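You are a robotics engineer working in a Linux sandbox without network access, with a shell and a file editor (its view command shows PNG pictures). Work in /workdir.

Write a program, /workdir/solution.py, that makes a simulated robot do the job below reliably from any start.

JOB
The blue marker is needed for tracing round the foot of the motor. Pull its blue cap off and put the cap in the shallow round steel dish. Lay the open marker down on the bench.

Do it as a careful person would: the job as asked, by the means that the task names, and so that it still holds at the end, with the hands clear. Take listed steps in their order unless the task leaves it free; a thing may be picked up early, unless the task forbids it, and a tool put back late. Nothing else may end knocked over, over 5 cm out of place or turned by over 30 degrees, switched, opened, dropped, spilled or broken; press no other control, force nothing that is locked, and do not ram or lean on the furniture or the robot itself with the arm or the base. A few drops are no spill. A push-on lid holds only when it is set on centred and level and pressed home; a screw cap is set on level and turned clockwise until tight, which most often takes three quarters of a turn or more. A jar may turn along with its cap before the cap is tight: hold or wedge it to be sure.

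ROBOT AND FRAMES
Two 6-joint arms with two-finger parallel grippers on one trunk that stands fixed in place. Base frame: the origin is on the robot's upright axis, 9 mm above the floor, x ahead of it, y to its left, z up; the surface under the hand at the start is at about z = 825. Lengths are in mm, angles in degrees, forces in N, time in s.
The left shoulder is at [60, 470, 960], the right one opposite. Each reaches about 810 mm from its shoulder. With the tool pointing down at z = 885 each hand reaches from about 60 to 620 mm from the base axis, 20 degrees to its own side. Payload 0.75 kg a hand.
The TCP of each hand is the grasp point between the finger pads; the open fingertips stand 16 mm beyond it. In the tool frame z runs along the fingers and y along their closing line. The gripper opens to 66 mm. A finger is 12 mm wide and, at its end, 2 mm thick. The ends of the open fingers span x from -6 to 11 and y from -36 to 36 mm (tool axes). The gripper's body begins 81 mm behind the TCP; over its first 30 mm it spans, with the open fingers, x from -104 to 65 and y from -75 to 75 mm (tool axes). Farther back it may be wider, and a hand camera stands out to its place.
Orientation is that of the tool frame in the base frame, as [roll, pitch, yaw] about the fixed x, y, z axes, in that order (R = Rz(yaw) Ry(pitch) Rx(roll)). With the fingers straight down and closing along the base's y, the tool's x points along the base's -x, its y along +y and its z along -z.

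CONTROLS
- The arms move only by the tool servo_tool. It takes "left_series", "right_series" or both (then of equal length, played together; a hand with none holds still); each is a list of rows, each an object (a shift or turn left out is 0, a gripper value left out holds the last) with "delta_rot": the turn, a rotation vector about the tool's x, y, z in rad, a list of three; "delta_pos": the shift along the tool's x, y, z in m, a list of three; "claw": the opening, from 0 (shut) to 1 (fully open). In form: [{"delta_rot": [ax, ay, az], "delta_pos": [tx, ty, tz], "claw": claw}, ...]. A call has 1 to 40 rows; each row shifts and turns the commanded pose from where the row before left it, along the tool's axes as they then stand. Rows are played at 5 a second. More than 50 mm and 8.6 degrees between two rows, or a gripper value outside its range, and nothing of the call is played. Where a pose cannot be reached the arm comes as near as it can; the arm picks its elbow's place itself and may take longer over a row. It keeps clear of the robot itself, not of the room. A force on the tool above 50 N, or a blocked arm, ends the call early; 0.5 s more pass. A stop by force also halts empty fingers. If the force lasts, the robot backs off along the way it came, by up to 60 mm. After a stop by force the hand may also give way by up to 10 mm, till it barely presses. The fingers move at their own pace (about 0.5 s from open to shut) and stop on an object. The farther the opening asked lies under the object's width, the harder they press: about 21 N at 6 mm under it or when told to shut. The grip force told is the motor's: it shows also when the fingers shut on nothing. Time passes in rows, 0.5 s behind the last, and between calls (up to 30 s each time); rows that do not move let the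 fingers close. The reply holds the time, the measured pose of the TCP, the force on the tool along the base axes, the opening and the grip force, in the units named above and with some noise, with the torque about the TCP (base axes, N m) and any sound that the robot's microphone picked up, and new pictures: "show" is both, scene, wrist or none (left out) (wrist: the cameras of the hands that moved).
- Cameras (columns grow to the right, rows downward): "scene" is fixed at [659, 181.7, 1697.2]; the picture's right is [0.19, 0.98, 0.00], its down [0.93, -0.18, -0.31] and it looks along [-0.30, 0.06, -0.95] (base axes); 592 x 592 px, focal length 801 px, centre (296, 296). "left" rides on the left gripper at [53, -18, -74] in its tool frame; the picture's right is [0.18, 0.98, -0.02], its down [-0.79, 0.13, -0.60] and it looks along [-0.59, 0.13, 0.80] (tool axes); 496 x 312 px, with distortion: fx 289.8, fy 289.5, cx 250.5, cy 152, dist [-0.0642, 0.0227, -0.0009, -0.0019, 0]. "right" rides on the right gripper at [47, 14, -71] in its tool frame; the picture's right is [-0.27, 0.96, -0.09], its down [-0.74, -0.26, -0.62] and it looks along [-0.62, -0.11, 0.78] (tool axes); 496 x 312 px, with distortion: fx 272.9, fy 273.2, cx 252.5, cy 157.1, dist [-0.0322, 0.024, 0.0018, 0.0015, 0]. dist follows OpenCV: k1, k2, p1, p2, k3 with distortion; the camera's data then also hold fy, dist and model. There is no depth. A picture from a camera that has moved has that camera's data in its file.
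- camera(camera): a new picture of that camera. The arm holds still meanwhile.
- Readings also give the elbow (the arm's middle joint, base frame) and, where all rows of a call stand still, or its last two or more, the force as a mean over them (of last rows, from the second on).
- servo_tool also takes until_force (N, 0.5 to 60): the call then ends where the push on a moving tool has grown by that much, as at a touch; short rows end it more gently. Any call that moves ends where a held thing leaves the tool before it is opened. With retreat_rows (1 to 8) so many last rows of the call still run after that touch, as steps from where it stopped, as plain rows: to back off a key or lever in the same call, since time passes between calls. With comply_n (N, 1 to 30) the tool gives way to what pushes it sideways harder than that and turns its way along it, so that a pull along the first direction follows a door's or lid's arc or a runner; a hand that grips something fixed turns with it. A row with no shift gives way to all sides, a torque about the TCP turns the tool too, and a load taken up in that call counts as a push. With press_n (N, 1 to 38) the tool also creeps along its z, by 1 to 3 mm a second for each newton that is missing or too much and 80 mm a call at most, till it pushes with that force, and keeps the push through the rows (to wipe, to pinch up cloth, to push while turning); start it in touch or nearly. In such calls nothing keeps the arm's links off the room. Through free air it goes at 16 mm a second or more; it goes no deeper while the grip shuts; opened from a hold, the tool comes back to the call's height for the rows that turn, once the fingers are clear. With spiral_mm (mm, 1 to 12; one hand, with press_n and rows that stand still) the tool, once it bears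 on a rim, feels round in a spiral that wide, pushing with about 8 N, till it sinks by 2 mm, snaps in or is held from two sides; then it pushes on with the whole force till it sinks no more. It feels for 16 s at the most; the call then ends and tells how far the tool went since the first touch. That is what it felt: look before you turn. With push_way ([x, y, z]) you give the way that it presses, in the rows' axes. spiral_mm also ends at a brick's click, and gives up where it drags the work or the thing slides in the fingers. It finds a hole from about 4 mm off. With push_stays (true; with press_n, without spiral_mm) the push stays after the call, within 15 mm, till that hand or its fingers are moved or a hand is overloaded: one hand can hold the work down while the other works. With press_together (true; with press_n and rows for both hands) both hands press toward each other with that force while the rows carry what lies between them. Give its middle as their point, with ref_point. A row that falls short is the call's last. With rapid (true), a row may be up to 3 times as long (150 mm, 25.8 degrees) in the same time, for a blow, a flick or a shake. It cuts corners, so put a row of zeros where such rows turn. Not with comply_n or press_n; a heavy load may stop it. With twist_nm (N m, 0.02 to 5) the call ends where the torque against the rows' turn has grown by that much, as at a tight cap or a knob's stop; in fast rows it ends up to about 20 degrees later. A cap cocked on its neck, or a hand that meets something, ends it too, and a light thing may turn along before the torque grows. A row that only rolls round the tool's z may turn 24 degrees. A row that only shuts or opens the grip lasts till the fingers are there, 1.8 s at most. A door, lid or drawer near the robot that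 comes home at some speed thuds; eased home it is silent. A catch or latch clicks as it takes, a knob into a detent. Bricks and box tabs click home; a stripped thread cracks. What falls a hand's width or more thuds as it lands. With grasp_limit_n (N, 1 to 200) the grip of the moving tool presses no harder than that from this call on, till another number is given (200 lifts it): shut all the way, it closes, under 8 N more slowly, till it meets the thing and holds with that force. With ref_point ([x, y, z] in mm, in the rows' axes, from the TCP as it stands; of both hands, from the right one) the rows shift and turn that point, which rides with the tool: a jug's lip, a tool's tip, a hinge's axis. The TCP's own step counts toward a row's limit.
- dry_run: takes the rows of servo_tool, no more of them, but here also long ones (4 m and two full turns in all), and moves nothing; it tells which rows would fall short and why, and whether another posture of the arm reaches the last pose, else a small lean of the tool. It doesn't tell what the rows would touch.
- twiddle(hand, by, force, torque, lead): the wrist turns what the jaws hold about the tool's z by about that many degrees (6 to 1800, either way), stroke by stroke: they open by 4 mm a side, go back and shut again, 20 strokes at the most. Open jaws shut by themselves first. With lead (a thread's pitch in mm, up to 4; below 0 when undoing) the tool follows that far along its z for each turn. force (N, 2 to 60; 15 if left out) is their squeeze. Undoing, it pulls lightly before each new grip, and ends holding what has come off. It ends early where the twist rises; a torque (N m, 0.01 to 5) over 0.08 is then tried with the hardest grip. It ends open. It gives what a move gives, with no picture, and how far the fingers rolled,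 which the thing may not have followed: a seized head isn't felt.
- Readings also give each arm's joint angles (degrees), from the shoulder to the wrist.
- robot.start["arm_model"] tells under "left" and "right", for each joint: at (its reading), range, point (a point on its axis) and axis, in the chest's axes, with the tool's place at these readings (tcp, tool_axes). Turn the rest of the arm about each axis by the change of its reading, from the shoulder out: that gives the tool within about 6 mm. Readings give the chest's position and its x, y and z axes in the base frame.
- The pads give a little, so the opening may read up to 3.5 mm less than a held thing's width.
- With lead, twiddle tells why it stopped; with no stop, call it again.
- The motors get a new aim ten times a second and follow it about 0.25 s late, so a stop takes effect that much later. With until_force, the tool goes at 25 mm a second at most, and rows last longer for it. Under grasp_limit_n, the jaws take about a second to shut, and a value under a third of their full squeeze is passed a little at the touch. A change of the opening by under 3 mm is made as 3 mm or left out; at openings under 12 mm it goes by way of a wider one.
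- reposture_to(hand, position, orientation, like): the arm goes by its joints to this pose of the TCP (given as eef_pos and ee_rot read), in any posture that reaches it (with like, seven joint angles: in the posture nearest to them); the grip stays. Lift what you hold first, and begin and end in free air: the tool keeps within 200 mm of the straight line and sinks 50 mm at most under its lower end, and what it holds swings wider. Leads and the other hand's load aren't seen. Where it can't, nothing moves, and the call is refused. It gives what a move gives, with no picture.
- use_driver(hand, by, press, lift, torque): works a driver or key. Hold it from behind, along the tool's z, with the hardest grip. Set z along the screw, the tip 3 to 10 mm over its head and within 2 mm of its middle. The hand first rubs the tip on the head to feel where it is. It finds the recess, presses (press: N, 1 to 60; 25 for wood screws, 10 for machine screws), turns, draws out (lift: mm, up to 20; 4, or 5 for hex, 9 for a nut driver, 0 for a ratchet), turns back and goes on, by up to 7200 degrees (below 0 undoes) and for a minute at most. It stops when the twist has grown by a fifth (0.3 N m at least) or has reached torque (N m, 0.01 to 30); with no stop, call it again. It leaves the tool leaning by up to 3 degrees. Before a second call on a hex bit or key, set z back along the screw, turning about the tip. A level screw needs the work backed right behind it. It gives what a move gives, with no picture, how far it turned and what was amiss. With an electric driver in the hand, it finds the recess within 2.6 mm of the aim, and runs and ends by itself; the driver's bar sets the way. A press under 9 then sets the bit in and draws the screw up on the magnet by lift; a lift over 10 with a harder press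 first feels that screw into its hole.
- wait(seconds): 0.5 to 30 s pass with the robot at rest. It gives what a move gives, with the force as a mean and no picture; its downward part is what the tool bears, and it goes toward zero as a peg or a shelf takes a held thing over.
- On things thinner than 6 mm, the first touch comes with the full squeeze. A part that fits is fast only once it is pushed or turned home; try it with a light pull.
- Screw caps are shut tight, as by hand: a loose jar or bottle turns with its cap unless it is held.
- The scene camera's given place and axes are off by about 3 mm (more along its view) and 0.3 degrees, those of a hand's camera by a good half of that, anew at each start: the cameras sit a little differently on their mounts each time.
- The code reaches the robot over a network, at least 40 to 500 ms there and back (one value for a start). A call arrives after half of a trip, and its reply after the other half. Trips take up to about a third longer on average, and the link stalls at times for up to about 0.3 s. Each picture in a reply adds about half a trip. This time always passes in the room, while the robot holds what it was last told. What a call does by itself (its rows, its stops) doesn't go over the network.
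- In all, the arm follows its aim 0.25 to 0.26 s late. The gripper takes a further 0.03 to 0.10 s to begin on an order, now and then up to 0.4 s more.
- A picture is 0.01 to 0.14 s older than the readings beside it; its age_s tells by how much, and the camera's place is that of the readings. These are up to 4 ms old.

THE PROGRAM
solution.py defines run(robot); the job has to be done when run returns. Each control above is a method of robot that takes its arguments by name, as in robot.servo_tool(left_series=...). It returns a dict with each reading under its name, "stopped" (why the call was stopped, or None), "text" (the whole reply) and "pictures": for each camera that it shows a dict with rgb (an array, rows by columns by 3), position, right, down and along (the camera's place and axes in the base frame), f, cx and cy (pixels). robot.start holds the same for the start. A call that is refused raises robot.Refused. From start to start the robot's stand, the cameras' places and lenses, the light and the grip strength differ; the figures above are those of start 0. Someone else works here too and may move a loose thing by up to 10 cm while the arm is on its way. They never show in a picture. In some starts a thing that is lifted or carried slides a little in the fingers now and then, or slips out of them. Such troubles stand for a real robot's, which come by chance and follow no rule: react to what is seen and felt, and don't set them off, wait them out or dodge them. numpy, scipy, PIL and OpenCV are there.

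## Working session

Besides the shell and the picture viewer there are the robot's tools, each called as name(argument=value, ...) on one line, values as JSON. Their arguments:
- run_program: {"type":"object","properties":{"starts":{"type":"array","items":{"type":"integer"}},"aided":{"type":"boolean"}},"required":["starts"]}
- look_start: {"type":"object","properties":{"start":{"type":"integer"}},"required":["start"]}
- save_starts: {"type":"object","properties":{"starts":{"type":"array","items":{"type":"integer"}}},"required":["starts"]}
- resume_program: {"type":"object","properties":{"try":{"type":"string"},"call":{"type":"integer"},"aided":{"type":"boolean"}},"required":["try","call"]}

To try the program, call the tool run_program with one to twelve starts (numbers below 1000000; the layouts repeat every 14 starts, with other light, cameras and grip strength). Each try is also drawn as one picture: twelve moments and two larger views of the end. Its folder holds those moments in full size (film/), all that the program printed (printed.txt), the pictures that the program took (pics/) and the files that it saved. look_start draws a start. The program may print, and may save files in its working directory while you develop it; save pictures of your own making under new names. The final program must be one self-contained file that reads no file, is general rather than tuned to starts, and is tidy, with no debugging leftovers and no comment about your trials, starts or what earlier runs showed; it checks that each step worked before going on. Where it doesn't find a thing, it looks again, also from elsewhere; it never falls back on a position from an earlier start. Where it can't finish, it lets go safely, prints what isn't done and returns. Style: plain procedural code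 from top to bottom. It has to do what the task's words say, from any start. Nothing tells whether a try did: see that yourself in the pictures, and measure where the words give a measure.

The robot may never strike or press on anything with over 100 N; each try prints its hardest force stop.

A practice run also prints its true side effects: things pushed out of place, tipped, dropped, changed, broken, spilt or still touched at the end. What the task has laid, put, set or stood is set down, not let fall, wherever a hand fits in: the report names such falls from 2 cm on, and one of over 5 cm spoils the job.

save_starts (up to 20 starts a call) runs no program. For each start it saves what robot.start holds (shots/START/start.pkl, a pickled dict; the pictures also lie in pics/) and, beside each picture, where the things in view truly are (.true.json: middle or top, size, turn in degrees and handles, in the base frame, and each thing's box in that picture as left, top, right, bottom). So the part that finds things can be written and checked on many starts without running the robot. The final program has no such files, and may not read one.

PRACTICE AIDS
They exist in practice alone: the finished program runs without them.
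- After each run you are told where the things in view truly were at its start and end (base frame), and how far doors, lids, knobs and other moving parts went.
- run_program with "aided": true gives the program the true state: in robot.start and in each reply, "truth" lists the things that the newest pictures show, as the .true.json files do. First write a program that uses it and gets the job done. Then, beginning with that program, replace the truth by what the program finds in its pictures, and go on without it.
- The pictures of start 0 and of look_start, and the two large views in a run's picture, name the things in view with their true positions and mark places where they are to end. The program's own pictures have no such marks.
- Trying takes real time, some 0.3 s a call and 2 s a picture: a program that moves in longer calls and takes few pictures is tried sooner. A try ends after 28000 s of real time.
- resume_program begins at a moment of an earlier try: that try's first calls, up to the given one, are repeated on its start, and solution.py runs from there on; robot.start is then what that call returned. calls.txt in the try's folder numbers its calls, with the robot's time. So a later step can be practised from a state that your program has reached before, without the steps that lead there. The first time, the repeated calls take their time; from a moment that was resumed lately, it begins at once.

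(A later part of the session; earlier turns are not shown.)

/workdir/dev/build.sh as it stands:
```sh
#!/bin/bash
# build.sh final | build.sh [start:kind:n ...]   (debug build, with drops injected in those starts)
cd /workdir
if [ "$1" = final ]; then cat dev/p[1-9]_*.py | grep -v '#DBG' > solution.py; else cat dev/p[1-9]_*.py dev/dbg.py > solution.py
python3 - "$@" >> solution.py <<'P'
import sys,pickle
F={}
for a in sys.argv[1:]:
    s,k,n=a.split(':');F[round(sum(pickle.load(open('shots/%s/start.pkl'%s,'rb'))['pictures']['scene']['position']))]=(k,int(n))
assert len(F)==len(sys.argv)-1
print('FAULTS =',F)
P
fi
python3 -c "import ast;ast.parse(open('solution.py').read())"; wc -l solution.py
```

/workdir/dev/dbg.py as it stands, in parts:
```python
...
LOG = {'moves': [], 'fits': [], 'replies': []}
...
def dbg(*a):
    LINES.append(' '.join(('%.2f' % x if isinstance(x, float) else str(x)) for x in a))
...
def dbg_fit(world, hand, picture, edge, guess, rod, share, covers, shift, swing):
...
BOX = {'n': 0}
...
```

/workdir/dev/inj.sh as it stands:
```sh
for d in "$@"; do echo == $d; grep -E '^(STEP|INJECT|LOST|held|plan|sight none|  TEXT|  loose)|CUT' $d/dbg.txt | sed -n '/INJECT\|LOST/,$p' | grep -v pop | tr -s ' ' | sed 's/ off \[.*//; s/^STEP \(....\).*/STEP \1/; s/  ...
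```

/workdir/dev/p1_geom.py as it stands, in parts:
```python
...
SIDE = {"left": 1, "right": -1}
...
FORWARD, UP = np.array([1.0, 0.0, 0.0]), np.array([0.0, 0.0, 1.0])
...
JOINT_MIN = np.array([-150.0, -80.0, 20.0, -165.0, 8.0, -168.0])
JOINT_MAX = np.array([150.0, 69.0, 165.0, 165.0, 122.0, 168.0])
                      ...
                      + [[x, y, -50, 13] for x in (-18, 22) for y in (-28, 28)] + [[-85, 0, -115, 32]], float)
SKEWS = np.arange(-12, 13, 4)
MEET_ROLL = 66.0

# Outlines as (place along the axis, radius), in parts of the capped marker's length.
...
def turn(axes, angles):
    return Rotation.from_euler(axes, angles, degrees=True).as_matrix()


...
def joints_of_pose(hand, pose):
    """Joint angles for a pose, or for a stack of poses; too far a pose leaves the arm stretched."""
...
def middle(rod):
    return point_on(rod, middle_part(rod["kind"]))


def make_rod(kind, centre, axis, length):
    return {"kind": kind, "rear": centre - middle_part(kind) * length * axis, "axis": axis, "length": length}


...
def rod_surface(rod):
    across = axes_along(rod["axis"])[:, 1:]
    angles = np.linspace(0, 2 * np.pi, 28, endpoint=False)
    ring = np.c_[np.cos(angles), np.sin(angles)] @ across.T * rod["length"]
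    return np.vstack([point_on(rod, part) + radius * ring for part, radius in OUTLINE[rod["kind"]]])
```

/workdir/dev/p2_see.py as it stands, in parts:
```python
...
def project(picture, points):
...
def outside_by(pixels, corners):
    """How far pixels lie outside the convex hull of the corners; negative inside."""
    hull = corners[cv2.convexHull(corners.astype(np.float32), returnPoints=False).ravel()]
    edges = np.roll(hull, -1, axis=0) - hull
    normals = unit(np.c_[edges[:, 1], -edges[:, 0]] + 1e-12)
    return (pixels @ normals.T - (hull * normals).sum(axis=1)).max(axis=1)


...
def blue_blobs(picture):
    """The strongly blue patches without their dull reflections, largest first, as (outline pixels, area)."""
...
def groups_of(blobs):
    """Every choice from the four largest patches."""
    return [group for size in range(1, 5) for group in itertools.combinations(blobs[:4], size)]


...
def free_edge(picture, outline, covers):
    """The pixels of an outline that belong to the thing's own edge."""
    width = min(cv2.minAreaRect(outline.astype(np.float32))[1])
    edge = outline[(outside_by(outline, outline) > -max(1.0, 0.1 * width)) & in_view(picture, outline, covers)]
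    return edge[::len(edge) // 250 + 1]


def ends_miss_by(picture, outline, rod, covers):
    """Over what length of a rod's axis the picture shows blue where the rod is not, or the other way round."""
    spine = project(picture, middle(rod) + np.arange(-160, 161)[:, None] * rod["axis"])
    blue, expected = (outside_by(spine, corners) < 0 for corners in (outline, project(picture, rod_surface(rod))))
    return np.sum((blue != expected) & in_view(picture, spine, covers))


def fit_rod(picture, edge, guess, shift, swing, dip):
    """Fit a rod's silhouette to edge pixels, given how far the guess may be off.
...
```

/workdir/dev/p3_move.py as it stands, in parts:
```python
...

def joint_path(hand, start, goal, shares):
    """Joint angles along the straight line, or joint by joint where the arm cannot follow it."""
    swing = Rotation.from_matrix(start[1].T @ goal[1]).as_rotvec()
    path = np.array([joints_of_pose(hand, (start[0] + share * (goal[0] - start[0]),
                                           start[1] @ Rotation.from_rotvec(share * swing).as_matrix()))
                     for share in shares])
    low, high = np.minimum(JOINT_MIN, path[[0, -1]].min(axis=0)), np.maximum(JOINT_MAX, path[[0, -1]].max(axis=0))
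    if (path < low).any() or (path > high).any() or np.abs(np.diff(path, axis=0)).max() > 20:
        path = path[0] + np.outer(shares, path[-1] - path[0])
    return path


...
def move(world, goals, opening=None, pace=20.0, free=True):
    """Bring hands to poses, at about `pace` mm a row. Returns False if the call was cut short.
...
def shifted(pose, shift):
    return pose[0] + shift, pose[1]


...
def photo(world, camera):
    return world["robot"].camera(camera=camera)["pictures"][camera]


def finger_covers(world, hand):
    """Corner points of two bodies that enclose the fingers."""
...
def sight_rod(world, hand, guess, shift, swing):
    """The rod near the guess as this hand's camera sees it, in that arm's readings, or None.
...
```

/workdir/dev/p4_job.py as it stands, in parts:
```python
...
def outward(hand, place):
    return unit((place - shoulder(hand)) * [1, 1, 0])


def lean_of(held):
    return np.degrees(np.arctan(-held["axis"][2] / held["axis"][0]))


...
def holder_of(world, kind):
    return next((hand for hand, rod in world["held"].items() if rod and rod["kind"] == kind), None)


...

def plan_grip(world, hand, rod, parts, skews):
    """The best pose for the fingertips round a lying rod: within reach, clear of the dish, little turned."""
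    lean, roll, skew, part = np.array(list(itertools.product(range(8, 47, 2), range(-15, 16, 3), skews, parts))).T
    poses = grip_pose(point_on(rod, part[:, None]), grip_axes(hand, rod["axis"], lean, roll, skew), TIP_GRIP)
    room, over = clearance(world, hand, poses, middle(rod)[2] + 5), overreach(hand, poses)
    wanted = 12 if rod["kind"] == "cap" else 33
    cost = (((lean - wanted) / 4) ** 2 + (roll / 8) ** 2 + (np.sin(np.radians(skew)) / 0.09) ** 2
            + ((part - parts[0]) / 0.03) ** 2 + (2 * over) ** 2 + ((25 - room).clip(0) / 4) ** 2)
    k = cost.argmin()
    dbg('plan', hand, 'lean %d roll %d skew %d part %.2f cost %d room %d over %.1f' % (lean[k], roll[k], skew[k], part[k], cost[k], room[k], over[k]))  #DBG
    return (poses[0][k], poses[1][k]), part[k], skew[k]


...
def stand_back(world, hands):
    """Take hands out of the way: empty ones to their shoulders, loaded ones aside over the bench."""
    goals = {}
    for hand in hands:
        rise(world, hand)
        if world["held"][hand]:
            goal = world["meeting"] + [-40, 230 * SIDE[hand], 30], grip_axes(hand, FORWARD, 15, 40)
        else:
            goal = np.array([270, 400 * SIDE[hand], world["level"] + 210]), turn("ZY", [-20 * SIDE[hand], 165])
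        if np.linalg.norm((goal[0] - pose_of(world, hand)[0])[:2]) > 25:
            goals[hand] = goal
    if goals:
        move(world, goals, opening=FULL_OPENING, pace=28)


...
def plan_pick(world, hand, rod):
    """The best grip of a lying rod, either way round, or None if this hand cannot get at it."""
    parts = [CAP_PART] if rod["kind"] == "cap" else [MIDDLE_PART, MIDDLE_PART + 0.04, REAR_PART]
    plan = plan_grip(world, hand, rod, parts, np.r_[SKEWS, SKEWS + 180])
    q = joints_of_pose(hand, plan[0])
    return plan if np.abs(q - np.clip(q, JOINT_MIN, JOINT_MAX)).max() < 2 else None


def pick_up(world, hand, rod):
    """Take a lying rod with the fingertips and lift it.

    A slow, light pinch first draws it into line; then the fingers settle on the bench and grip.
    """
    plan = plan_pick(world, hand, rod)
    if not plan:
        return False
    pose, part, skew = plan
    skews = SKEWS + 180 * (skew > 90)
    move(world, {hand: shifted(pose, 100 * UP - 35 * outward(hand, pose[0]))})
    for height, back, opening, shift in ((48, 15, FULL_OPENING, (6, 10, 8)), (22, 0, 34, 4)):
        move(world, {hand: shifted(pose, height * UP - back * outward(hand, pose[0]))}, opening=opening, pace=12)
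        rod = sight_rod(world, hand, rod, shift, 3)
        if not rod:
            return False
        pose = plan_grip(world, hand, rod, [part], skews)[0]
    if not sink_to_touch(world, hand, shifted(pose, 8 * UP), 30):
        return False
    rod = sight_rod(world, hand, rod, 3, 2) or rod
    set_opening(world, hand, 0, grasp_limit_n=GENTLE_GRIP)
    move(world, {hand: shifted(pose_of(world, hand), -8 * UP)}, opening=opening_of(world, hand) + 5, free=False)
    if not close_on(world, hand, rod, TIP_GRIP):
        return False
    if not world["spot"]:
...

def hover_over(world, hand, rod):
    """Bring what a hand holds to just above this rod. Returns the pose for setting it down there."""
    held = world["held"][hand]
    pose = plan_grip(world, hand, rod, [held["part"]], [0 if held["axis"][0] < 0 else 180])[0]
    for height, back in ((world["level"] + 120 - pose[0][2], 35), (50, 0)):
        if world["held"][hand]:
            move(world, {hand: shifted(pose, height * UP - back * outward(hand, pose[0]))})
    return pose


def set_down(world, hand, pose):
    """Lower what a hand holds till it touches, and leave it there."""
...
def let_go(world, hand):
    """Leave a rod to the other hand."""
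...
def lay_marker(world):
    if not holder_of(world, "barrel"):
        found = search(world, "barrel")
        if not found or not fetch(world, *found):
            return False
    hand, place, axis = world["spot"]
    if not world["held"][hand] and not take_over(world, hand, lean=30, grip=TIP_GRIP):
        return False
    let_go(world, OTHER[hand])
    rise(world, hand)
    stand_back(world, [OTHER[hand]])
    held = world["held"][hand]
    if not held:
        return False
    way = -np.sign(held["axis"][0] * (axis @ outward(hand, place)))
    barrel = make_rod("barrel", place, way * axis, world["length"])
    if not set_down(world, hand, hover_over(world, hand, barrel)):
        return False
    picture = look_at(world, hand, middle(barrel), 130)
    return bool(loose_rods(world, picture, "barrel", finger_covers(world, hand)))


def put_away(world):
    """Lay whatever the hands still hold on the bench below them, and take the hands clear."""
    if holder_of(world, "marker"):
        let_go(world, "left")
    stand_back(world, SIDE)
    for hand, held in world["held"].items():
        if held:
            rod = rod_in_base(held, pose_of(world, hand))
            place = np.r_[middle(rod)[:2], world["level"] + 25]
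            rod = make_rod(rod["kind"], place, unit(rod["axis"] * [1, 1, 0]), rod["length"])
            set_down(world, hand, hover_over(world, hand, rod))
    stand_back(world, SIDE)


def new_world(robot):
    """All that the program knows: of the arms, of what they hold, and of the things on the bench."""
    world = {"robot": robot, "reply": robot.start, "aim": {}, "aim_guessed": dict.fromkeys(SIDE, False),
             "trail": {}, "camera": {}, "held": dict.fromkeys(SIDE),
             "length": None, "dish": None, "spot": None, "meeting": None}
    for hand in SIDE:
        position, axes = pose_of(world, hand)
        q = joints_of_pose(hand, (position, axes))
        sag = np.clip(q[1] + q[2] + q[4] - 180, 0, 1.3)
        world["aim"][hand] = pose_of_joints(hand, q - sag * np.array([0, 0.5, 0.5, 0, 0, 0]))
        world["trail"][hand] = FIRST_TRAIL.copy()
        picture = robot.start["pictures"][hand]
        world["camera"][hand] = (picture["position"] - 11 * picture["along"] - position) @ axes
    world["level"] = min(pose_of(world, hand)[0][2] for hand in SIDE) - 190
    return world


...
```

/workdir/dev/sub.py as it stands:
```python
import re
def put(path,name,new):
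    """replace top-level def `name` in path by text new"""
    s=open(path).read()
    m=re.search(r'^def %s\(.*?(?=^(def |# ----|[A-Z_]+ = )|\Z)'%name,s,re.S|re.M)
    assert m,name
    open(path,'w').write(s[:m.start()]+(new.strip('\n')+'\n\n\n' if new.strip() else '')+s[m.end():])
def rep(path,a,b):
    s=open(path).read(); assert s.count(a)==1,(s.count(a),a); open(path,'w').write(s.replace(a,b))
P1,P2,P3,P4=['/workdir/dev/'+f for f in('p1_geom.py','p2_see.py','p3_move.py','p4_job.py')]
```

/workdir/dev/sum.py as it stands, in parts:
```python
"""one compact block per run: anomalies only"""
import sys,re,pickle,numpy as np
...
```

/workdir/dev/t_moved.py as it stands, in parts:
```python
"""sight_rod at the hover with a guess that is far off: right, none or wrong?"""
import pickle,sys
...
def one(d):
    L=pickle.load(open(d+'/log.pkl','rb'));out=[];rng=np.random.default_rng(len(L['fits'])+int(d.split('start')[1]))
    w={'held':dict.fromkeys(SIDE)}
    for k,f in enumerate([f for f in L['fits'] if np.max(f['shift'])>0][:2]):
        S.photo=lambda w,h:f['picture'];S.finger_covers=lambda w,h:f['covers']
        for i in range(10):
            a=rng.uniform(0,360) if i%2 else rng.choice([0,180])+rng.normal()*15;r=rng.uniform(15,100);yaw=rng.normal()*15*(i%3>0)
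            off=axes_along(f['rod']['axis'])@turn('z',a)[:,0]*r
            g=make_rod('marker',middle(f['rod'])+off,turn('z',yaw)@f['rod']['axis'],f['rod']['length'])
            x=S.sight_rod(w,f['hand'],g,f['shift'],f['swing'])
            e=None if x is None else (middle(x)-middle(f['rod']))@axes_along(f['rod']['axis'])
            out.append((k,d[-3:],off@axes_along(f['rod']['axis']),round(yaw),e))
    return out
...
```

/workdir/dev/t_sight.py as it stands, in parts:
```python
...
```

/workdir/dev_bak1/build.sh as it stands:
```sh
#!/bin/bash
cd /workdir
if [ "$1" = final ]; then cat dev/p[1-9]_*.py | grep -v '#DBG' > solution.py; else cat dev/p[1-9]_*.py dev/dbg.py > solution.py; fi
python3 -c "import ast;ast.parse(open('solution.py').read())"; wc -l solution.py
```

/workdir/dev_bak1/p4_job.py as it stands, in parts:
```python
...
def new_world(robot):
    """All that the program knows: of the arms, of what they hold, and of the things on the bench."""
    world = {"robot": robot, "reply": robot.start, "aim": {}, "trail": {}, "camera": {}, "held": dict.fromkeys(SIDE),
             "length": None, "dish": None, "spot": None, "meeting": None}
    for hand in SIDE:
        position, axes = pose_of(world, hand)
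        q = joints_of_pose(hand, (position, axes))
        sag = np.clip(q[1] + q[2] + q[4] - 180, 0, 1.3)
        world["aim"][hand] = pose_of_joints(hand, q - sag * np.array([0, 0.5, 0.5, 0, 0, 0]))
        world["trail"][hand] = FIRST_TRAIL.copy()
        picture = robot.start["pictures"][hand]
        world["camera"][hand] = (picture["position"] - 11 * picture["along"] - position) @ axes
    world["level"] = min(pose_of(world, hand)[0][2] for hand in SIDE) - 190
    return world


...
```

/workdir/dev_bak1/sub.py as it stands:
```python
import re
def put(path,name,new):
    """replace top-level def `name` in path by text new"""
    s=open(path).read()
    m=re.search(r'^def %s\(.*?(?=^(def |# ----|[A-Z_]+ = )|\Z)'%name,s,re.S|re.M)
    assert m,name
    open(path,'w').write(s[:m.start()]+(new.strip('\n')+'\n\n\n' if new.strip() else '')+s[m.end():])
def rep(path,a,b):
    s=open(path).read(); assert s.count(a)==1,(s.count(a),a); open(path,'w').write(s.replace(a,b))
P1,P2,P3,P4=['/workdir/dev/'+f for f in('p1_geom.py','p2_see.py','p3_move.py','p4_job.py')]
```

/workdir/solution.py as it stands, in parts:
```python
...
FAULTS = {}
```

```bash
cd /workdir/dev && python3 - <<'E'
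from sub import *
put(P3,'sight_rod','''def sight_rod(world, hand, guess, shift, swing, worst=np.inf):
    """The rod near the guess as this hand's camera sees it, in that arm's readings, or None.

    Blue patches near it may be its parts, reflections or another thing: the most that fit together count.
    A fit worse than `worst` means that the rod is no longer there.
    """
    picture, covers = photo(world, hand), finger_covers(world, hand)
    silhouette = project(picture, rod_surface(guess))
    slack = 2.5 * np.max(shift) * picture["f"] / np.linalg.norm(middle(guess) - picture["position"])
    near = [outline for outline, _ in blue_blobs(picture) if np.median(outside_by(outline, silhouette)) < slack]
    best, found = np.inf, None
    for outline in map(np.vstack, groups_of(near)):
        edge = free_edge(picture, outline, covers)
        if len(edge) >= 30:
            rod, share, cost = fit_rod(picture, edge, guess, shift, swing, swing)
            rank = cost - 30 * len(outline) / sum(map(len, near))
            if share > 0.5 and rank < best and cost + ends_miss_by(picture, outline, rod, covers) < worst:
                best, found = rank, rod
                shown = edge, guess, rod, share  #DBG
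                if worst < 999: dbg('  fitness', float(cost + ends_miss_by(picture, outline, rod, covers)))  #DBG
    dbg_fit(world, hand, picture, *shown, covers, shift, swing) if found else dbg('sight none')  #DBG
    return found
''')
rep(P4,'''    A slow, light pinch first draws it into line; then the fingers settle on the bench and grip.
    """''','''    Two close looks check that it still lies there, less strictly each time it had to be found anew.
    A slow, light pinch draws it into line; then the fingers settle on the bench and grip.
    """''')
rep(P4,'''        rod = sight_rod(world, hand, rod, shift, 3)
        if not rod:
            return False
''','''        rod = sight_rod(world, hand, rod, shift, 3, worst=world["worst_fit"])
        if not rod:
            world["worst_fit"] *= 1.6
            return False
''')
rep(P4,'''    world = {"robot": robot, "reply": robot.start, "aim": {}, "aim_guessed": dict.fromkeys(SIDE, False),
             "trail": {}, "camera": {}, "held": dict.fromkeys(SIDE),
             "length": None, "dish": None, "spot": None, "meeting": None}
''','''    world = {"robot": robot, "reply": robot.start, "aim": {}, "trail": {}, "camera": {},
             "aim_guessed": dict.fromkeys(SIDE, False), "held": dict.fromkeys(SIDE),
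             "length": None, "dish": None, "spot": None, "meeting": None, "worst_fit": 19.0}
''')
E
cd .. && bash dev/build.sh && sed -i "s/x=S.sight_rod(w,f\['hand'\],g,f\['shift'\],f\['swing'\])/x=S.sight_rod(w,f['hand'],g,f['shift'],f['swing'],19)/" dev/t_moved.py && python3 dev/t_moved.py runs/019_*; python3 dev/t_sight.py runs/019_*
```

```text
1052 solution.py
0 none 87 wrong 19 of 120
    205 [41.  15.6  0. ] 1 [26.7  0.  -1.8]
    204 [-33.    7.2  -0. ] 0 [-19.5   0.7   2.5]
    200 [-38.1   0.9   0. ] 0 [-17.2  -0.2   1.8]
    210 [28.6 -3.3 -0. ] 1 [14.3  0.3 -2.3]
    205 [-33.6  17.1  -0. ] 8 [-13.3  -0.1  -0.5]
    205 [22.8  5.8  0. ] 6 [12.8  0.  -0.4]
    207 [ 17.3 -13.3  -0. ] -15 [ 9.7  0.8 -4.2]
    200 [-16.2  -7.2   0. ] 12 [-10.2  -0.3  -0. ]
    206 [ 17.3 -13.3   0. ] -15 [ 9.2 -0.1 -1. ]
    204 [-14.1 -22.5   0. ] 0 [-8.3  0.3  1.1]
1 none 104 wrong 14 of 120
    202 [26.  -2.5 -0. ] 0 [21.   0.  -0.8]
    201 [-29.9   2.9   0. ] 0 [-19.6   0.2   2. ]
    203 [22.9 -2.2 -0. ] 0 [18.  -0.1 -1.3]
    203 [-29.6   1.    0. ] 0 [-17.8  -0.1  -0.1]
    210 [21.8  6.  -0. ] 0 [16.7  1.  -3.9]
    209 [23.4 -4.7  0. ] 0 [17.  -0.3 -2. ]
    205 [-21.7   1.9   0. ] 9 [-17.   -0.1  -0.1]
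    211 [21.8  6.   0. ] 0 [16.1  0.2 -2.9]
    208 [20.   1.1  0. ] 0 [15.2 -0.2 -1.2]
    200 [16.5 -3.5  0. ] 2 [13.5 -0.1 -0.9]
    209 [17.2 -3.8  0. ] -5 [12.6 -0.2 -1.2]
    207 [-18.1   3.7  -0. ] 0 [-11.2   0.1   0.2]
    206 [-18.1   3.7   0. ] 0 [-11.1   0.    0.3]
    203 [14.5  8.6  0. ] 0 [11.  -0.  -0.5]
```

```bash
cd /workdir && cat >> dev/dbg.py <<'E'
real_pick_up = pick_up
def pick_up(world, hand, rod):
    kind, n = FAULTS.get(round(sum(LOG['start']['pictures']['scene']['position'])), (None, 0))
    if kind == 'shift' and not BOX.get('shifted'):
        BOX['shifted'] = True
        dx, dy, yaw = [(35, 0, 0), (-30, -5, 0), (10, -45, -20), (70, -10, 0)][n]
        rod = make_rod(rod['kind'], middle(rod) + [dx, dy, 0], turn('z', yaw) @ rod['axis'], rod['length'])
        dbg('INJECT shift', dx, dy, yaw)
    return real_pick_up(world, hand, rod)
E
bash dev/build.sh 19:barrel:1 25:shift:0 14:shift:1 23:shift:2 20:shift:3
```

```text
1061 solution.py
```

run_program(starts=[19,25,14,23,20], aided=true)

```text
start 19: the program ran to its end; ended at 309 s after 159 calls; force stops 0; side effects: none; picture: runs/020_start19/film.png
truly, at the start (base frame, mm): blue marker middle [624.0, -44.0, 791.0], turned 95.0 degrees; steel parts dish middle [427.0, -36.0, 819.0], turned -107.0 degrees; yellow pliers middle [619.0, 28.0, 790.0], turned -156.0 degrees; pliers handle middle [613.0, 3.0, 790.0], turned to 0.0 degrees (shut 0.0, open 32.0); thin drill bit middle [626.0, 208.0, 802.0], turned 84.0 degrees; wide-head screw middle [619.0, 242.0, 804.0], turned 137.0 degrees; measuring jug middle [590.0, -324.0, 848.0], turned 164.0 degrees; spray can cap middle [726.0, 21.0, 893.0], turned -166.0 degrees; spray button middle [726.0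, 21.0, 898.0], slid to -0.0 (shut 0.0, open 3.0); marker cap middle [672.0, -40.0, 791.0], turned 95.0 degrees; slim screw middle [686.0, 245.0, 803.0], turned -170.0 degrees; cutting oil can middle [726.0, 21.0, 836.0], turned -166.0 degrees; drill battery middle [752.0, 132.0, 836.0], turned -149.0 degrees
truly, at the end (base frame, mm): blue marker middle [635.0, -31.0, 792.0], turned 97.0 degrees; measuring jug middle [590.0, -324.0, 848.0], turned 164.0 degrees; marker cap middle [413.0, -40.0, 821.0], turned 142.0 degrees; steel parts dish middle [428.0, -37.0, 819.0], turned -107.0 degrees
truly, parts that move: pliers handle turns from 0 (shut) to 32 (open) degrees: 0 at the start, 0 to 0 on the way, 0 at the end; spray button slides from 0 (shut) to 3 (open) mm: -0 at the start, -0 to -0 on the way, -0 at the end; drill trigger slides from 0 (shut) to 8 (open) mm: -0 at the start, -0 to -0 on the way, -0 at the end; drill direction switch slides from -4 (shut) to 4 (open) mm: 3.8 at the start, 3.8 to 3.8 on the way, 3.8 at the end; drill battery release key turns from 0 (shut) to 12 (open) degrees: -0 at the start, -0 to -0 on the way, -0 at the end; black turntable top turns from 0 (shut) to 360 (open) degrees: -0 at the start, -0 to -0 on the way, -0 at the end; drill chuck turns from 0 (shut) to 1440 (open) degrees: 1172.4 at the start, 1172.4 to 1172.4 on the way, 1172.4 at the end
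Done.

start 25: the program ran to its end; ended at 152 s after 86 calls; force stops 0; side effects: none; picture: runs/020_start25/film.png
truly, at the start (base frame, mm): blue marker middle [635.0, 185.0, 911.0], turned 99.0 degrees; steel parts dish middle [407.0, 202.0, 943.0], turned -104.0 degrees; yellow pliers middle [622.0, 266.0, 910.0], turned -151.0 degrees; pliers handle middle [618.0, 237.0, 910.0], turned to 0.0 degrees (shut 0.0, open 32.0); spray can cap middle [729.0, 259.0, 1027.0], turned -156.0 degrees; spray button middle [729.0, 259.0, 1033.0], slid to -0.0 (shut 0.0, open 3.0); marker cap middle [688.0, 194.0, 912.0], turned 99.0 degrees; cutting oil can middle [729.0, 259.0, 963.0], turned -156.0 degrees; drill battery middle [763.0, 396.0, 962.0], turned -144.0 degrees
truly, at the end (base frame, mm): blue marker middle [653.0, 181.0, 912.0], turned 96.0 degrees; marker cap middle [400.0, 213.0, 945.0], turned 51.0 degrees; steel parts dish middle [407.0, 202.0, 943.0], turned -104.0 degrees; yellow pliers middle [622.0, 266.0, 910.0], turned -151.0 degrees; pliers handle middle [618.0, 237.0, 910.0], turned to 0.0 degrees (shut 0.0, open 32.0)
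truly, parts that move: pliers handle turns from 0 (shut) to 32 (open) degrees: 0 at the start, 0 to 0 on the way, 0 at the end; spray button slides from 0 (shut) to 3 (open) mm: -0 at the start, -0 to -0 on the way, -0 at the end; drill chuck turns from 0 (shut) to 1440 (open) degrees: 1172.4 at the start, 1172.4 to 1172.4 on the way, 1172.4 at the end; vice jaw slides from 0 (shut) to 85 (open) mm: -0 at the start, -0 to -0 on the way, -0 at the end
Done.

start 14: the program ran to its end; ended at 153 s after 87 calls; force stops 0; side effects: none; picture: runs/020_start14/film.png
truly, at the start (base frame, mm): blue marker middle [594.0, 347.0, 815.0], turned 96.0 degrees; steel parts dish middle [385.0, 389.0, 844.0], turned -99.0 degrees; yellow pliers middle [587.0, 421.0, 814.0], turned -155.0 degrees; pliers handle middle [581.0, 394.0, 814.0], turned to 0.0 degrees (shut 0.0, open 32.0); spray can cap middle [675.0, 407.0, 920.0], turned -174.0 degrees; spray button middle [675.0, 407.0, 925.0], slid to -0.0 (shut 0.0, open 3.0); measuring jug middle [665.0, 30.0, 877.0], turned 154.0 degrees; thin drill bit middle [591.0, 606.0, 826.0], turned 85.0 degrees; cutting oil can middle [675.0, 407.0, 861.0], turned -174.0 degrees; marker cap middle [643.0, 351.0, 815.0], turned 96.0 degrees; drill battery middle [722.0, 531.0, 861.0], turned -148.0 degrees; vice jaw middle [626.0, -272.0, 875.0], slid to -0.0 (shut 0.0, open 78.0); drill battery release key middle [761.0, 488.0, 860.0], turned to -0.0 degrees (shut 0.0, open 12.0)
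truly, at the end (base frame, mm): blue marker middle [578.0, 342.0, 815.0], turned 97.0 degrees; marker cap middle [383.0, 395.0, 845.0], turned 75.0 degrees; steel parts dish middle [388.0, 388.0, 844.0], turned -99.0 degrees; yellow pliers middle [587.0, 421.0, 814.0], turned -155.0 degrees; pliers handle middle [581.0, 394.0, 814.0], turned to 0.0 degrees (shut 0.0, open 32.0); vice screw bar middle [622.0, -344.0, 852.0], turned to 0.0 degrees (shut 0.0, open 200.0); vice jaw middle [626.0, -272.0, 875.0], slid to -0.0 (shut 0.0, open 78.0); spray can cap middle [675.0, 407.0, 920.0], turned -174.0 degrees; spray button middle [675.0, 407.0, 925.0], slid to -0.0 (shut 0.0, open 3.0); thin drill bit middle [591.0, 606.0, 826.0], turned 85.0 degrees; cutting oil can middle [675.0, 407.0, 861.0], turned -174.0 degrees
truly, parts that move: pliers handle turns from 0 (shut) to 32 (open) degrees: 0 at the start, 0 to 0 on the way, 0 at the end; spray button slides from 0 (shut) to 3 (open) mm: -0 at the start, -0 to -0 on the way, -0 at the end; vice jaw slides from 0 (shut) to 78 (open) mm: -0 at the start, -0 to -0 on the way, -0 at the end; drill battery release key turns from 0 (shut) to 12 (open) degrees: -0 at the start, -0 to -0 on the way, -0 at the end; vice screw bar turns from 0 (shut) to 200 (open) degrees: 0 at the start, 0 to 0 on the way, 0 at the end; drill torque collar turns from 0 (shut) to 300 (open) degrees: 120 at the start, 120 to 120 on the way, 120 at the end; drill direction switch slides from -4 (shut) to 4 (open) mm: 3.9 at the start, 3.9 to 3.9 on the way, 3.9 at the end
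Done.

start 23: the program ran to its end; ended at 159 s after 95 calls; force stops 0; side effects: none; picture: runs/020_start23/film.png
truly, at the start (base frame, mm): blue marker middle [752.0, -392.0, 896.0], turned 100.0 degrees; steel parts dish middle [539.0, -397.0, 928.0], turned -101.0 degrees; motor cord middle [737.0, 412.0, 915.0]; motor plug middle [707.0, 743.0, 925.0], turned -81.0 degrees
truly, at the end (base frame, mm): blue marker middle [758.0, -392.0, 896.0], turned 102.0 degrees; marker cap middle [532.0, -400.0, 930.0], turned 99.0 degrees; steel parts dish middle [539.0, -391.0, 928.0], turned -102.0 degrees
truly, parts that move: pliers handle turns from 0 (shut) to 32 (open) degrees: 0 at the start, 0 to 0 on the way, 0 at the end; spray button slides from 0 (shut) to 3 (open) mm: -0 at the start, -0 to -0 on the way, -0 at the end; drill trigger slides from 0 (shut) to 8 (open) mm: -0 at the start, -0 to -0 on the way, -0 at the end; drill chuck turns from 0 (shut) to 1440 (open) degrees: 1172.4 at the start, 1172.4 to 1172.4 on the way, 1172.4 at the end; drill torque collar turns from 0 (shut) to 300 (open) degrees: 120 at the start, 120 to 120 on the way, 120 at the end; motor fan turns from 0 (shut) to 360 (open) degrees: 0 at the start, 0 to 0 on the way, 0 at the end; black turntable top turns from 0 (shut) to 360 (open) degrees: -0 at the start, -0 to -0 on the way, -0 at the end; drill direction switch slides from -4 (shut) to 4 (open) mm: 4.2 at the start, 4.2 to 4.2 on the way, 4.2 at the end
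Done.

start 20: the program ran to its end; ended at 159 s after 94 calls; force stops 0; side effects: none; picture: runs/020_start20/film.png
truly, at the start (base frame, mm): blue marker middle [635.0, 132.0, 902.0], turned 104.0 degrees; steel parts dish middle [411.0, 131.0, 936.0], turned -84.0 degrees; yellow pliers middle [616.0, 210.0, 901.0], turned -147.0 degrees; pliers handle middle [615.0, 182.0, 901.0], turned to 0.0 degrees (shut 0.0, open 32.0); thin drill bit middle [593.0, 411.0, 914.0], turned 93.0 degrees; measuring jug middle [671.0, -168.0, 970.0], turned 170.0 degrees; wide-head screw middle [579.0, 447.0, 916.0], turned 146.0 degrees; spray can cap middle [714.0, 209.0, 1016.0], turned -166.0 degrees; spray button middle [714.0, 209.0, 1022.0], slid to -0.0 (shut 0.0, open 3.0)
truly, at the end (base frame, mm): blue marker middle [645.0, 132.0, 902.0], turned 100.0 degrees; marker cap middle [404.0, 133.0, 937.0], turned 44.0 degrees; steel parts dish middle [412.0, 130.0, 936.0], turned -84.0 degrees; thin drill bit middle [593.0, 411.0, 914.0], turned 93.0 degrees; yellow pliers middle [616.0, 210.0, 901.0], turned -147.0 degrees
truly, parts that move: pliers handle turns from 0 (shut) to 32 (open) degrees: 0 at the start, 0 to 0 on the way, 0 at the end; spray button slides from 0 (shut) to 3 (open) mm: -0 at the start, -0 to -0 on the way, -0 at the end; drill battery release key turns from 0 (shut) to 12 (open) degrees: -0 at the start, -0 to -0 on the way, -0 at the end; drill torque collar turns from 0 (shut) to 300 (open) degrees: 120 at the start, 120 to 120 on the way, 120 at the end; drill chuck turns from 0 (shut) to 1440 (open) degrees: 1172.4 at the start, 1172.4 to 1172.4 on the way, 1172.4 at the end
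Done.
```

```bash
cd /workdir && python3 dev/sum.py runs/020_* | cut -c1-200; grep -h fitness runs/020_*/dbg.txt | tr -d '\n'; echo; N=60 bash dev/inj.sh runs/020_start19
```

```text
020_start14 pull,putt,layi | pick l 28 0 0 | 14.5/7.2 14.1/25.1 13.2/24.7 13.4/25.5 13.6/24.9 | dish 0.88 0.88 0.63 0.87
      fit#32 l marker [458.2 -33.8 938.6] moved [ 11.9 -33.8 -7.1] head 0.2 dip -0.8 share 0.99 tool [-43.6 -7.7 12
      fit#61 l barrel [482.7 -36.4 941.6] moved [ 15.3 -33.3 -4.1] head -7.8 dip -2.1 share 0.99 tool [-54.4 -12.7 
020_start19 pull,putt,putt,putt,layi,layi | pick r 38 12 8 | 14.8/6.5 14.0/33.4 10.9/32.5 12.5/33.2 14.0/8.5 13.5/33.0 13.3/33.6 13.8/8.3 12.7/33.2 | dish 0.90 0.93 0.92 0.93 0.91 0.66 0.89 0.90
      fit#23 l marker [470.3 11.7 897.8] moved [-12. 7.6 -24.6] head 17.4 dip 1.9 share 0.99 tool [-52.6 27.7 94.5]
     LOST left barrel
     sight none
     sight none
      fit#138 r barrel [ 556. -133.8 800.4] moved [-1. -1. 2.1] head -165.4 dip 13.2 share 0.84 tool [2.6 0.2 3.6] 
020_start20 pull,pull,putt,layi | pick l 30 9 4 | 16.5/7.6 15.4/32.9 14.5/33.2 16.2/32.6 15.4/33.6 | dish 0.95 0.95 0.95 0.67 0.94
     sight none
020_start23 pull,pull,putt,layi | pick r 40 0 0 | 16.1/8.3 15.4/32.8 13.4/33.0 16.1/32.9 15.4/32.6 | dish 0.89 0.90 0.89 - 0.88
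     sight none
020_start25 pull,putt,layi | pick l 34 6 0 | 16.8/7.2 16.2/28.8 13.6/29.3 14.7/29.0 15.4/28.9 | dish 0.91 0.92 0.75 0.92
      fit#9 l marker [654.3 184.3 911.3] moved [-24.7 5.6 1.1] head 10.0 dip -5.7 share 1.00 tool [42.6 5.5 38.2] [
  fitness 10.88  fitness 11.29  fitness 11.29  fitness 10.94  fitness 5.10  fitness 5.44  fitness 6.76  fitness 6.76  fitness 6.82  fitness 6.82  fitness 9.16  fitness 1.91  fitness 5.98  fitness 3.08  fitness 3.80  fitness 6.36  fitness 4.14  fitness 4.36  fitness 7.00  fitness 7.98  fitness 17.52  fitness 8.09  fitness 8.00  fitness 7.84  fitness 7.60
== runs/020_start19
INJECT drop barrel [378.2 5.6 923.4];LOST left barrel; saw barrel;plan left lean 30 roll -3 skew 176 part 0.53 cost 1 room 22 over 0.0;sight none;STEP putt; saw barrel;plan left lean 30 roll -3 skew 176 part 0.53 cost 1 room 22 over 0.0;sight none;STEP putt; saw barrel;plan left lean 32 roll -3 skew 176 part 0.53 cost 1 room 20 over 0.0;plan left lean 26 roll -9 skew 176 part 0.53 cost 7 room 18 over 0.0;plan left lean 24 roll -9 skew 176 part 0.53 cost 12 room 15 over 0.0;held left 0.52;plan right lean 12 roll 0 skew 0 part 0.85 cost 0 room 29 over 0.0;STEP layi;held right 0.11;plan right lean 8 roll 0 skew 180 part 0.11 cost 4927 room 37 over 35.0; loose barrel [];STEP layi; saw barrel;plan right lean 32 roll 6 skew 180 part 0.53 cost 0 room 24 over 0.0;plan right lean 32 roll 0 skew 180 part 0.53 cost 0 room 33 over 0.0;held right 0.48;plan right lean 36 roll 15 skew 180 part 0.48 cost 19 room 10 over 0.8; saw barrel;
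```

```bash
cd /workdir/dev && python3 - <<'E'
from sub import *
rep(P3,'''def joint_path(hand, start, goal, shares):''','''def reachable(hand, pose):
    q = joints_of_pose(hand, pose)
    return np.abs(q - np.clip(q, JOINT_MIN, JOINT_MAX)).max() < 2


def joint_path(hand, start, goal, shares):''')
rep(P4,'''    q = joints_of_pose(hand, plan[0])
    return plan if np.abs(q - np.clip(q, JOINT_MIN, JOINT_MAX)).max() < 2 else None
''','''    return plan if reachable(hand, plan[0]) else None
''')
rep(P4,'''def plan_grip(world, hand, rod, parts, skews):''','''def plan_grip(world, hand, rod, parts, skews, wanted_lean=None):''')
rep(P4,'''    wanted = 12 if rod["kind"] == "cap" else 33
    cost = (((lean - wanted) / 4) ** 2''','''    wanted_lean = wanted_lean or (12 if rod["kind"] == "cap" else 33)
    cost = (((lean - wanted_lean) / 4) ** 2''')
put(P4,'hover_over','''def plan_release(world, hand, rod):
    """The pose in which what a hand holds comes to lie as this rod."""
    held = world["held"][hand]
    return plan_grip(world, hand, rod, [held["part"]], [0 if held["axis"][0] < 0 else 180], lean_of(held) + 2.5)[0]


def lying_aside(world, hand):
    """What a hand holds, as it would lie on the bench beside the dish, within easy reach."""
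    held, (rim, radius) = world["held"][hand], world["dish"]
    place = np.array([rim[0], ASIDE * SIDE[hand], world["level"] + 25])
    if abs(place[1] - rim[1]) < radius + 80:
        place[1] = rim[1] + (radius + 80) * SIDE[hand]
    return make_rod(held["kind"], place, -np.sign(held["axis"][0]) * FORWARD, held["length"])


def hover_over(world, hand, rod):
    """Bring what a hand holds to just above this rod. Returns the pose for setting it down there."""
    pose = plan_release(world, hand, rod)
    for height, back in ((world["level"] + 120 - pose[0][2], 35), (50, 0)):
        if world["held"][hand]:
            move(world, {hand: shifted(pose, height * UP - back * outward(hand, pose[0]))})
    return pose
''')
rep(P4,'[-40, 230 * SIDE[hand], 30]','[-40, ASIDE * SIDE[hand], 30]')
rep(P1,'''SKEWS = np.arange(-12, 13, 4)
MEET_ROLL = 66.0
''','''# How askew a grip may be, how far the hands roll apart where they meet, and where a loaded hand waits.
SKEWS = np.arange(-12, 13, 4)
MEET_ROLL = 66.0
ASIDE = 230.0
''')
rep(P4,'''    barrel = make_rod("barrel", place, way * axis, world["length"])
''','''    barrel = make_rod("barrel", place, way * axis, world["length"])
    if not reachable(hand, plan_release(world, hand, barrel)):
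        barrel = lying_aside(world, hand)
''')
put(P4,'put_away','''def put_away(world):
    """Lay whatever the hands still hold on the bench, and take the hands clear."""
    if holder_of(world, "marker"):
        let_go(world, "left")
    stand_back(world, SIDE)
    for hand in SIDE:
        if world["held"][hand]:
            set_down(world, hand, hover_over(world, hand, lying_aside(world, hand)))
    stand_back(world, SIDE)
''')
E
cd .. && for d in runs/01[3459]_*; do grep '^plan' $d/dbg.txt | tail -1 | awk -v d=${d#runs/} '$NF>0.5{print d,$0}'; done
```

```text
013_start12 plan left lean 44 roll 15 skew 0 part 0.47 cost 53 room 3 over 1.8
014_start110 plan left lean 44 roll 15 skew 0 part 0.48 cost 46 room 3 over 1.2
014_start114 plan right lean 40 roll 6 skew 0 part 0.46 cost 15 room 12 over 0.7
014_start120 plan right lean 46 roll 15 skew 0 part 0.55 cost 51 room 1 over 0.8
015_start124 plan left lean 44 roll 15 skew 0 part 0.47 cost 53 room 3 over 1.8
015_start125 plan left lean 32 roll 12 skew 0 part 0.45 cost 9 room 15 over 0.7
019_start208 plan left lean 42 roll 15 skew 0 part 0.47 cost 45 room 5 over 1.8
```

```bash
cd /workdir && bash dev/build.sh 19:barrel:1 26:cap:1 25:barrel:2 27:barrel:3 14:cap:2
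```

```text
1080 solution.py
```

run_program(starts=[19,26,25,27,14], aided=true)

```text
start 19: the program ran to its end; ended at 188 s after 110 calls; force stops 0; side effects: none; picture: runs/021_start19/film.png
truly, at the start (base frame, mm): blue marker middle [624.0, -44.0, 791.0], turned 95.0 degrees; steel parts dish middle [427.0, -36.0, 819.0], turned -107.0 degrees; yellow pliers middle [619.0, 28.0, 790.0], turned -156.0 degrees; pliers handle middle [613.0, 3.0, 790.0], turned to 0.0 degrees (shut 0.0, open 32.0); thin drill bit middle [626.0, 208.0, 802.0], turned 84.0 degrees; wide-head screw middle [619.0, 242.0, 804.0], turned 137.0 degrees; measuring jug middle [590.0, -324.0, 848.0], turned 164.0 degrees; spray can cap middle [726.0, 21.0, 893.0], turned -166.0 degrees; spray button middle [726.0, 21.0, 898.0], slid to -0.0 (shut 0.0, open 3.0); marker cap middle [672.0, -40.0, 791.0], turned 95.0 degrees; slim screw middle [686.0, 245.0, 803.0], turned -170.0 degrees; cutting oil can middle [726.0, 21.0, 836.0], turned -166.0 degrees; drill battery middle [752.0, 132.0, 836.0], turned -149.0 degrees
truly, at the end (base frame, mm): blue marker middle [406.0, -222.0, 808.0], turned 93.0 degrees; measuring jug middle [590.0, -324.0, 848.0], turned 164.0 degrees; marker cap middle [413.0, -35.0, 821.0], turned 142.0 degrees; steel parts dish middle [427.0, -31.0, 819.0], turned -103.0 degrees
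truly, parts that move: pliers handle turns from 0 (shut) to 32 (open) degrees: 0 at the start, 0 to 0 on the way, 0 at the end; spray button slides from 0 (shut) to 3 (open) mm: -0 at the start, -0 to -0 on the way, -0 at the end; drill trigger slides from 0 (shut) to 8 (open) mm: -0 at the start, -0 to -0 on the way, -0 at the end; drill direction switch slides from -4 (shut) to 4 (open) mm: 3.8 at the start, 3.8 to 3.8 on the way, 3.8 at the end; drill battery release key turns from 0 (shut) to 12 (open) degrees: -0 at the start, -0 to -0 on the way, -0 at the end; black turntable top turns from 0 (shut) to 360 (open) degrees: -0 at the start, -0 to -0 on the way, -0 at the end; drill torque collar turns from 0 (shut) to 300 (open) degrees: 120 at the start, 120 to 120 on the way, 120 at the end; drill chuck turns from 0 (shut) to 1440 (open) degrees: 1172.4 at the start, 1172.4 to 1172.4 on the way, 1172.4 at the end
Done.

start 26: the program ran to its end; ended at 211 s after 114 calls; force stops 0; side effects: none; picture: runs/021_start26/film.png
truly, at the start (base frame, mm): blue marker middle [616.0, 41.0, 790.0], turned 105.0 degrees; steel parts dish middle [423.0, 15.0, 819.0], turned -82.0 degrees; thin drill bit middle [572.0, 288.0, 801.0], turned 95.0 degrees; wide-head screw middle [559.0, 321.0, 803.0], turned 147.0 degrees; yellow pliers middle [598.0, 109.0, 789.0], turned -145.0 degrees; pliers handle middle [597.0, 85.0, 789.0], turned to 0.0 degrees (shut 0.0, open 32.0); slim screw middle [625.0, 336.0, 801.0], turned -159.0 degrees; spray can cap middle [712.0, 103.0, 892.0], turned -148.0 degrees; spray button middle [712.0, 103.0, 897.0], slid to -0.0 (shut 0.0, open 3.0); drill battery middle [710.0, 237.0, 835.0], turned -138.0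 degrees; grey motor lead middle [671.0, 436.0, 905.0]; marker cap middle [663.0, 53.0, 790.0], turned 105.0 degrees; cutting oil can middle [712.0, 103.0, 835.0], turned -148.0 degrees; taped splice middle [607.0, 475.0, 841.0], turned 153.0 degrees
truly, at the end (base frame, mm): blue marker middle [629.0, 38.0, 790.0], turned 101.0 degrees
truly, parts that move: pliers handle turns from 0 (shut) to 32 (open) degrees: 0 at the start, 0 to 0 on the way, 0 at the end; spray button slides from 0 (shut) to 3 (open) mm: -0 at the start, -0 to -0 on the way, -0 at the end; drill trigger slides from 0 (shut) to 8 (open) mm: -0 at the start, -0 to -0 on the way, -0 at the end; drill direction switch slides from -4 (shut) to 4 (open) mm: 3.8 at the start, 3.8 to 3.8 on the way, 3.8 at the end; drill torque collar turns from 0 (shut) to 300 (open) degrees: 120 at the start, 120 to 120 on the way, 120 at the end; drill chuck turns from 0 (shut) to 1440 (open) degrees: 1172.4 at the start, 1172.4 to 1172.4 on the way, 1172.4 at the end; drill battery release key turns from 0 (shut) to 12 (open) degrees: -0 at the start, -0 to -0 on the way, -0 at the end; vice jaw slides from 0 (shut) to 75 (open) mm: -0 at the start, -0 to -0 on the way, -0 at the end
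Done.

start 25: the program ran to its end; ended at 207 s after 119 calls; force stops 0; side effects: none; picture: runs/021_start25/film.png
truly, at the start (base frame, mm): blue marker middle [635.0, 185.0, 911.0], turned 99.0 degrees; steel parts dish middle [407.0, 202.0, 943.0], turned -104.0 degrees; yellow pliers middle [622.0, 266.0, 910.0], turned -151.0 degrees; pliers handle middle [618.0, 237.0, 910.0], turned to 0.0 degrees (shut 0.0, open 32.0); spray can cap middle [729.0, 259.0, 1027.0], turned -156.0 degrees; spray button middle [729.0, 259.0, 1033.0], slid to -0.0 (shut 0.0, open 3.0); marker cap middle [688.0, 194.0, 912.0], turned 99.0 degrees; cutting oil can middle [729.0, 259.0, 963.0], turned -156.0 degrees; drill battery middle [763.0, 396.0, 962.0], turned -144.0 degrees
truly, at the end (base frame, mm): blue marker middle [655.0, 176.0, 912.0], turned -83.0 degrees; marker cap middle [400.0, 215.0, 945.0], turned 51.0 degrees; steel parts dish middle [407.0, 202.0, 943.0], turned -104.0 degrees; yellow pliers middle [622.0, 266.0, 910.0], turned -151.0 degrees; pliers handle middle [618.0, 237.0, 910.0], turned to 0.0 degrees (shut 0.0, open 32.0)
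truly, parts that move: pliers handle turns from 0 (shut) to 32 (open) degrees: 0 at the start, 0 to 0 on the way, 0 at the end; spray button slides from 0 (shut) to 3 (open) mm: -0 at the start, -0 to -0 on the way, -0 at the end; drill chuck turns from 0 (shut) to 1440 (open) degrees: 1172.4 at the start, 1172.4 to 1172.4 on the way, 1172.4 at the end; drill battery release key turns from 0 (shut) to 12 (open) degrees: -0 at the start, -0 to -0 on the way, -0 at the end; vice jaw slides from 0 (shut) to 85 (open) mm: -0 at the start, -0 to -0 on the way, -0 at the end
Done.

start 27: the program ran to its end; ended at 530 s after 280 calls; force stops 0; side effects: none; picture: runs/021_start27/film.png
truly, at the start (base frame, mm): blue marker middle [600.0, 54.0, 804.0], turned 105.0 degrees; steel parts dish middle [406.0, 20.0, 832.0], turned -80.0 degrees; wide-head screw middle [544.0, 334.0, 816.0], turned 147.0 degrees; thin drill bit middle [557.0, 301.0, 815.0], turned 95.0 degrees; slim screw middle [610.0, 349.0, 815.0], turned -159.0 degrees; yellow pliers middle [582.0, 123.0, 803.0], turned -145.0 degrees; grey motor lead middle [656.0, 448.0, 919.0]; spray can cap middle [669.0, 124.0, 905.0], turned -164.0 degrees; spray button middle [669.0, 124.0, 911.0], slid to -0.0 (shut 0.0, open 3.0); pliers handle middle [581.0, 97.0, 803.0], turned to 0.0 degrees (shut 0.0, open 32.0); drill battery middle [694.0, 249.0, 848.0], turned -138.0 degrees; blue motor lead middle [678.0, 462.0, 922.0]; cutting oil can middle [669.0, 124.0, 849.0], turned -164.0 degrees; marker cap middle [647.0, 66.0, 804.0], turned 105.0 degrees; electric motor middle [687.0, 531.0, 902.0], turned -150.0 degrees; round steel plate middle [691.0, 525.0, 847.0], turned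 -84.0 degrees
truly, at the end (base frame, mm): blue marker middle [414.0, -3.0, 844.0], turned -134.0 degrees; wide-head screw middle [544.0, 334.0, 816.0], turned 147.0 degrees; thin drill bit middle [557.0, 301.0, 815.0], turned 95.0 degrees; slim screw middle [610.0, 349.0, 815.0], turned -159.0 degrees; marker cap middle [415.0, 45.0, 833.0], turned 108.0 degrees; measuring jug middle [659.0, -265.0, 865.0], turned 153.0 degrees; steel parts dish middle [406.0, 20.0, 832.0], turned -80.0 degrees
truly, parts that move: spray button slides from 0 (shut) to 3 (open) mm: -0 at the start, -0 to -0 on the way, -0 at the end; pliers handle turns from 0 (shut) to 32 (open) degrees: 0 at the start, 0 to 0 on the way, 0 at the end; drill trigger slides from 0 (shut) to 7 (open) mm: -0 at the start, -0 to -0 on the way, -0 at the end; drill battery release key turns from 0 (shut) to 12 (open) degrees: -0 at the start, -0 to -0 on the way, -0 at the end; drill torque collar turns from 0 (shut) to 300 (open) degrees: 120 at the start, 120 to 120 on the way, 120 at the end; drill chuck turns from 0 (shut) to 1440 (open) degrees: 1172.4 at the start, 1172.4 to 1172.4 on the way, 1172.4 at the end; black turntable top turns from 0 (shut) to 360 (open) degrees: -0 at the start, -0 to -0 on the way, -0 at the end; drill direction switch slides from -4 (shut) to 4 (open) mm: 3.7 at the start, 3.7 to 3.7 on the way, 3.7 at the end
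Not done: laying the open marker down

start 14: the program ran to its end; ended at 192 s after 113 calls; force stops 1, the hardest at 59 N; side effects: marker/cap was dropped, not set down; picture: runs/021_start14/film.png
truly, at the start (base frame, mm): blue marker middle [594.0, 347.0, 815.0], turned 96.0 degrees; steel parts dish middle [385.0, 389.0, 844.0], turned -99.0 degrees; yellow pliers middle [587.0, 421.0, 814.0], turned -155.0 degrees; pliers handle middle [581.0, 394.0, 814.0], turned to 0.0 degrees (shut 0.0, open 32.0); spray can cap middle [675.0, 407.0, 920.0], turned -174.0 degrees; spray button middle [675.0, 407.0, 925.0], slid to -0.0 (shut 0.0, open 3.0); measuring jug middle [665.0, 30.0, 877.0], turned 154.0 degrees; thin drill bit middle [591.0, 606.0, 826.0], turned 85.0 degrees; cutting oil can middle [675.0, 407.0, 861.0], turned -174.0 degrees; marker cap middle [643.0, 351.0, 815.0], turned 96.0 degrees; drill battery middle [722.0, 531.0, 861.0], turned -148.0 degrees; vice jaw middle [626.0, -272.0, 875.0], slid to -0.0 (shut 0.0, open 78.0); drill battery release key middle [761.0, 488.0, 860.0], turned to -0.0 degrees (shut 0.0, open 12.0)
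truly, at the end (base frame, mm): blue marker middle [592.0, 346.0, 815.0], turned 97.0 degrees; marker cap middle [382.0, 397.0, 845.0], turned 76.0 degrees; steel parts dish middle [387.0, 389.0, 844.0], turned -99.0 degrees; yellow pliers middle [587.0, 421.0, 814.0], turned -155.0 degrees; pliers handle middle [581.0, 394.0, 814.0], turned to 0.0 degrees (shut 0.0, open 32.0); vice screw bar middle [622.0, -344.0, 852.0], turned to 0.0 degrees (shut 0.0, open 200.0); vice jaw middle [626.0, -272.0, 875.0], slid to -0.0 (shut 0.0, open 78.0); spray can cap middle [675.0, 407.0, 920.0], turned -174.0 degrees; spray button middle [675.0, 407.0, 925.0], slid to -0.0 (shut 0.0, open 3.0); cutting oil can middle [675.0, 407.0, 861.0], turned -174.0 degrees
truly, parts that move: pliers handle turns from 0 (shut) to 32 (open) degrees: 0 at the start, 0 to 0 on the way, 0 at the end; spray button slides from 0 (shut) to 3 (open) mm: -0 at the start, -0 to -0 on the way, -0 at the end; vice jaw slides from 0 (shut) to 78 (open) mm: -0 at the start, -0 to -0 on the way, -0 at the end; drill battery release key turns from 0 (shut) to 12 (open) degrees: -0 at the start, -0 to -0 on the way, -0 at the end; vice screw bar turns from 0 (shut) to 200 (open) degrees: 0 at the start, 0 to 0 on the way, 0 at the end; drill chuck turns from 0 (shut) to 1440 (open) degrees: 1172.4 at the start, 1172.4 to 1172.4 on the way, 1172.4 at the end; drill direction switch slides from -4 (shut) to 4 (open) mm: 3.9 at the start, 3.9 to 3.9 on the way, 3.9 at the end
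Done.
```

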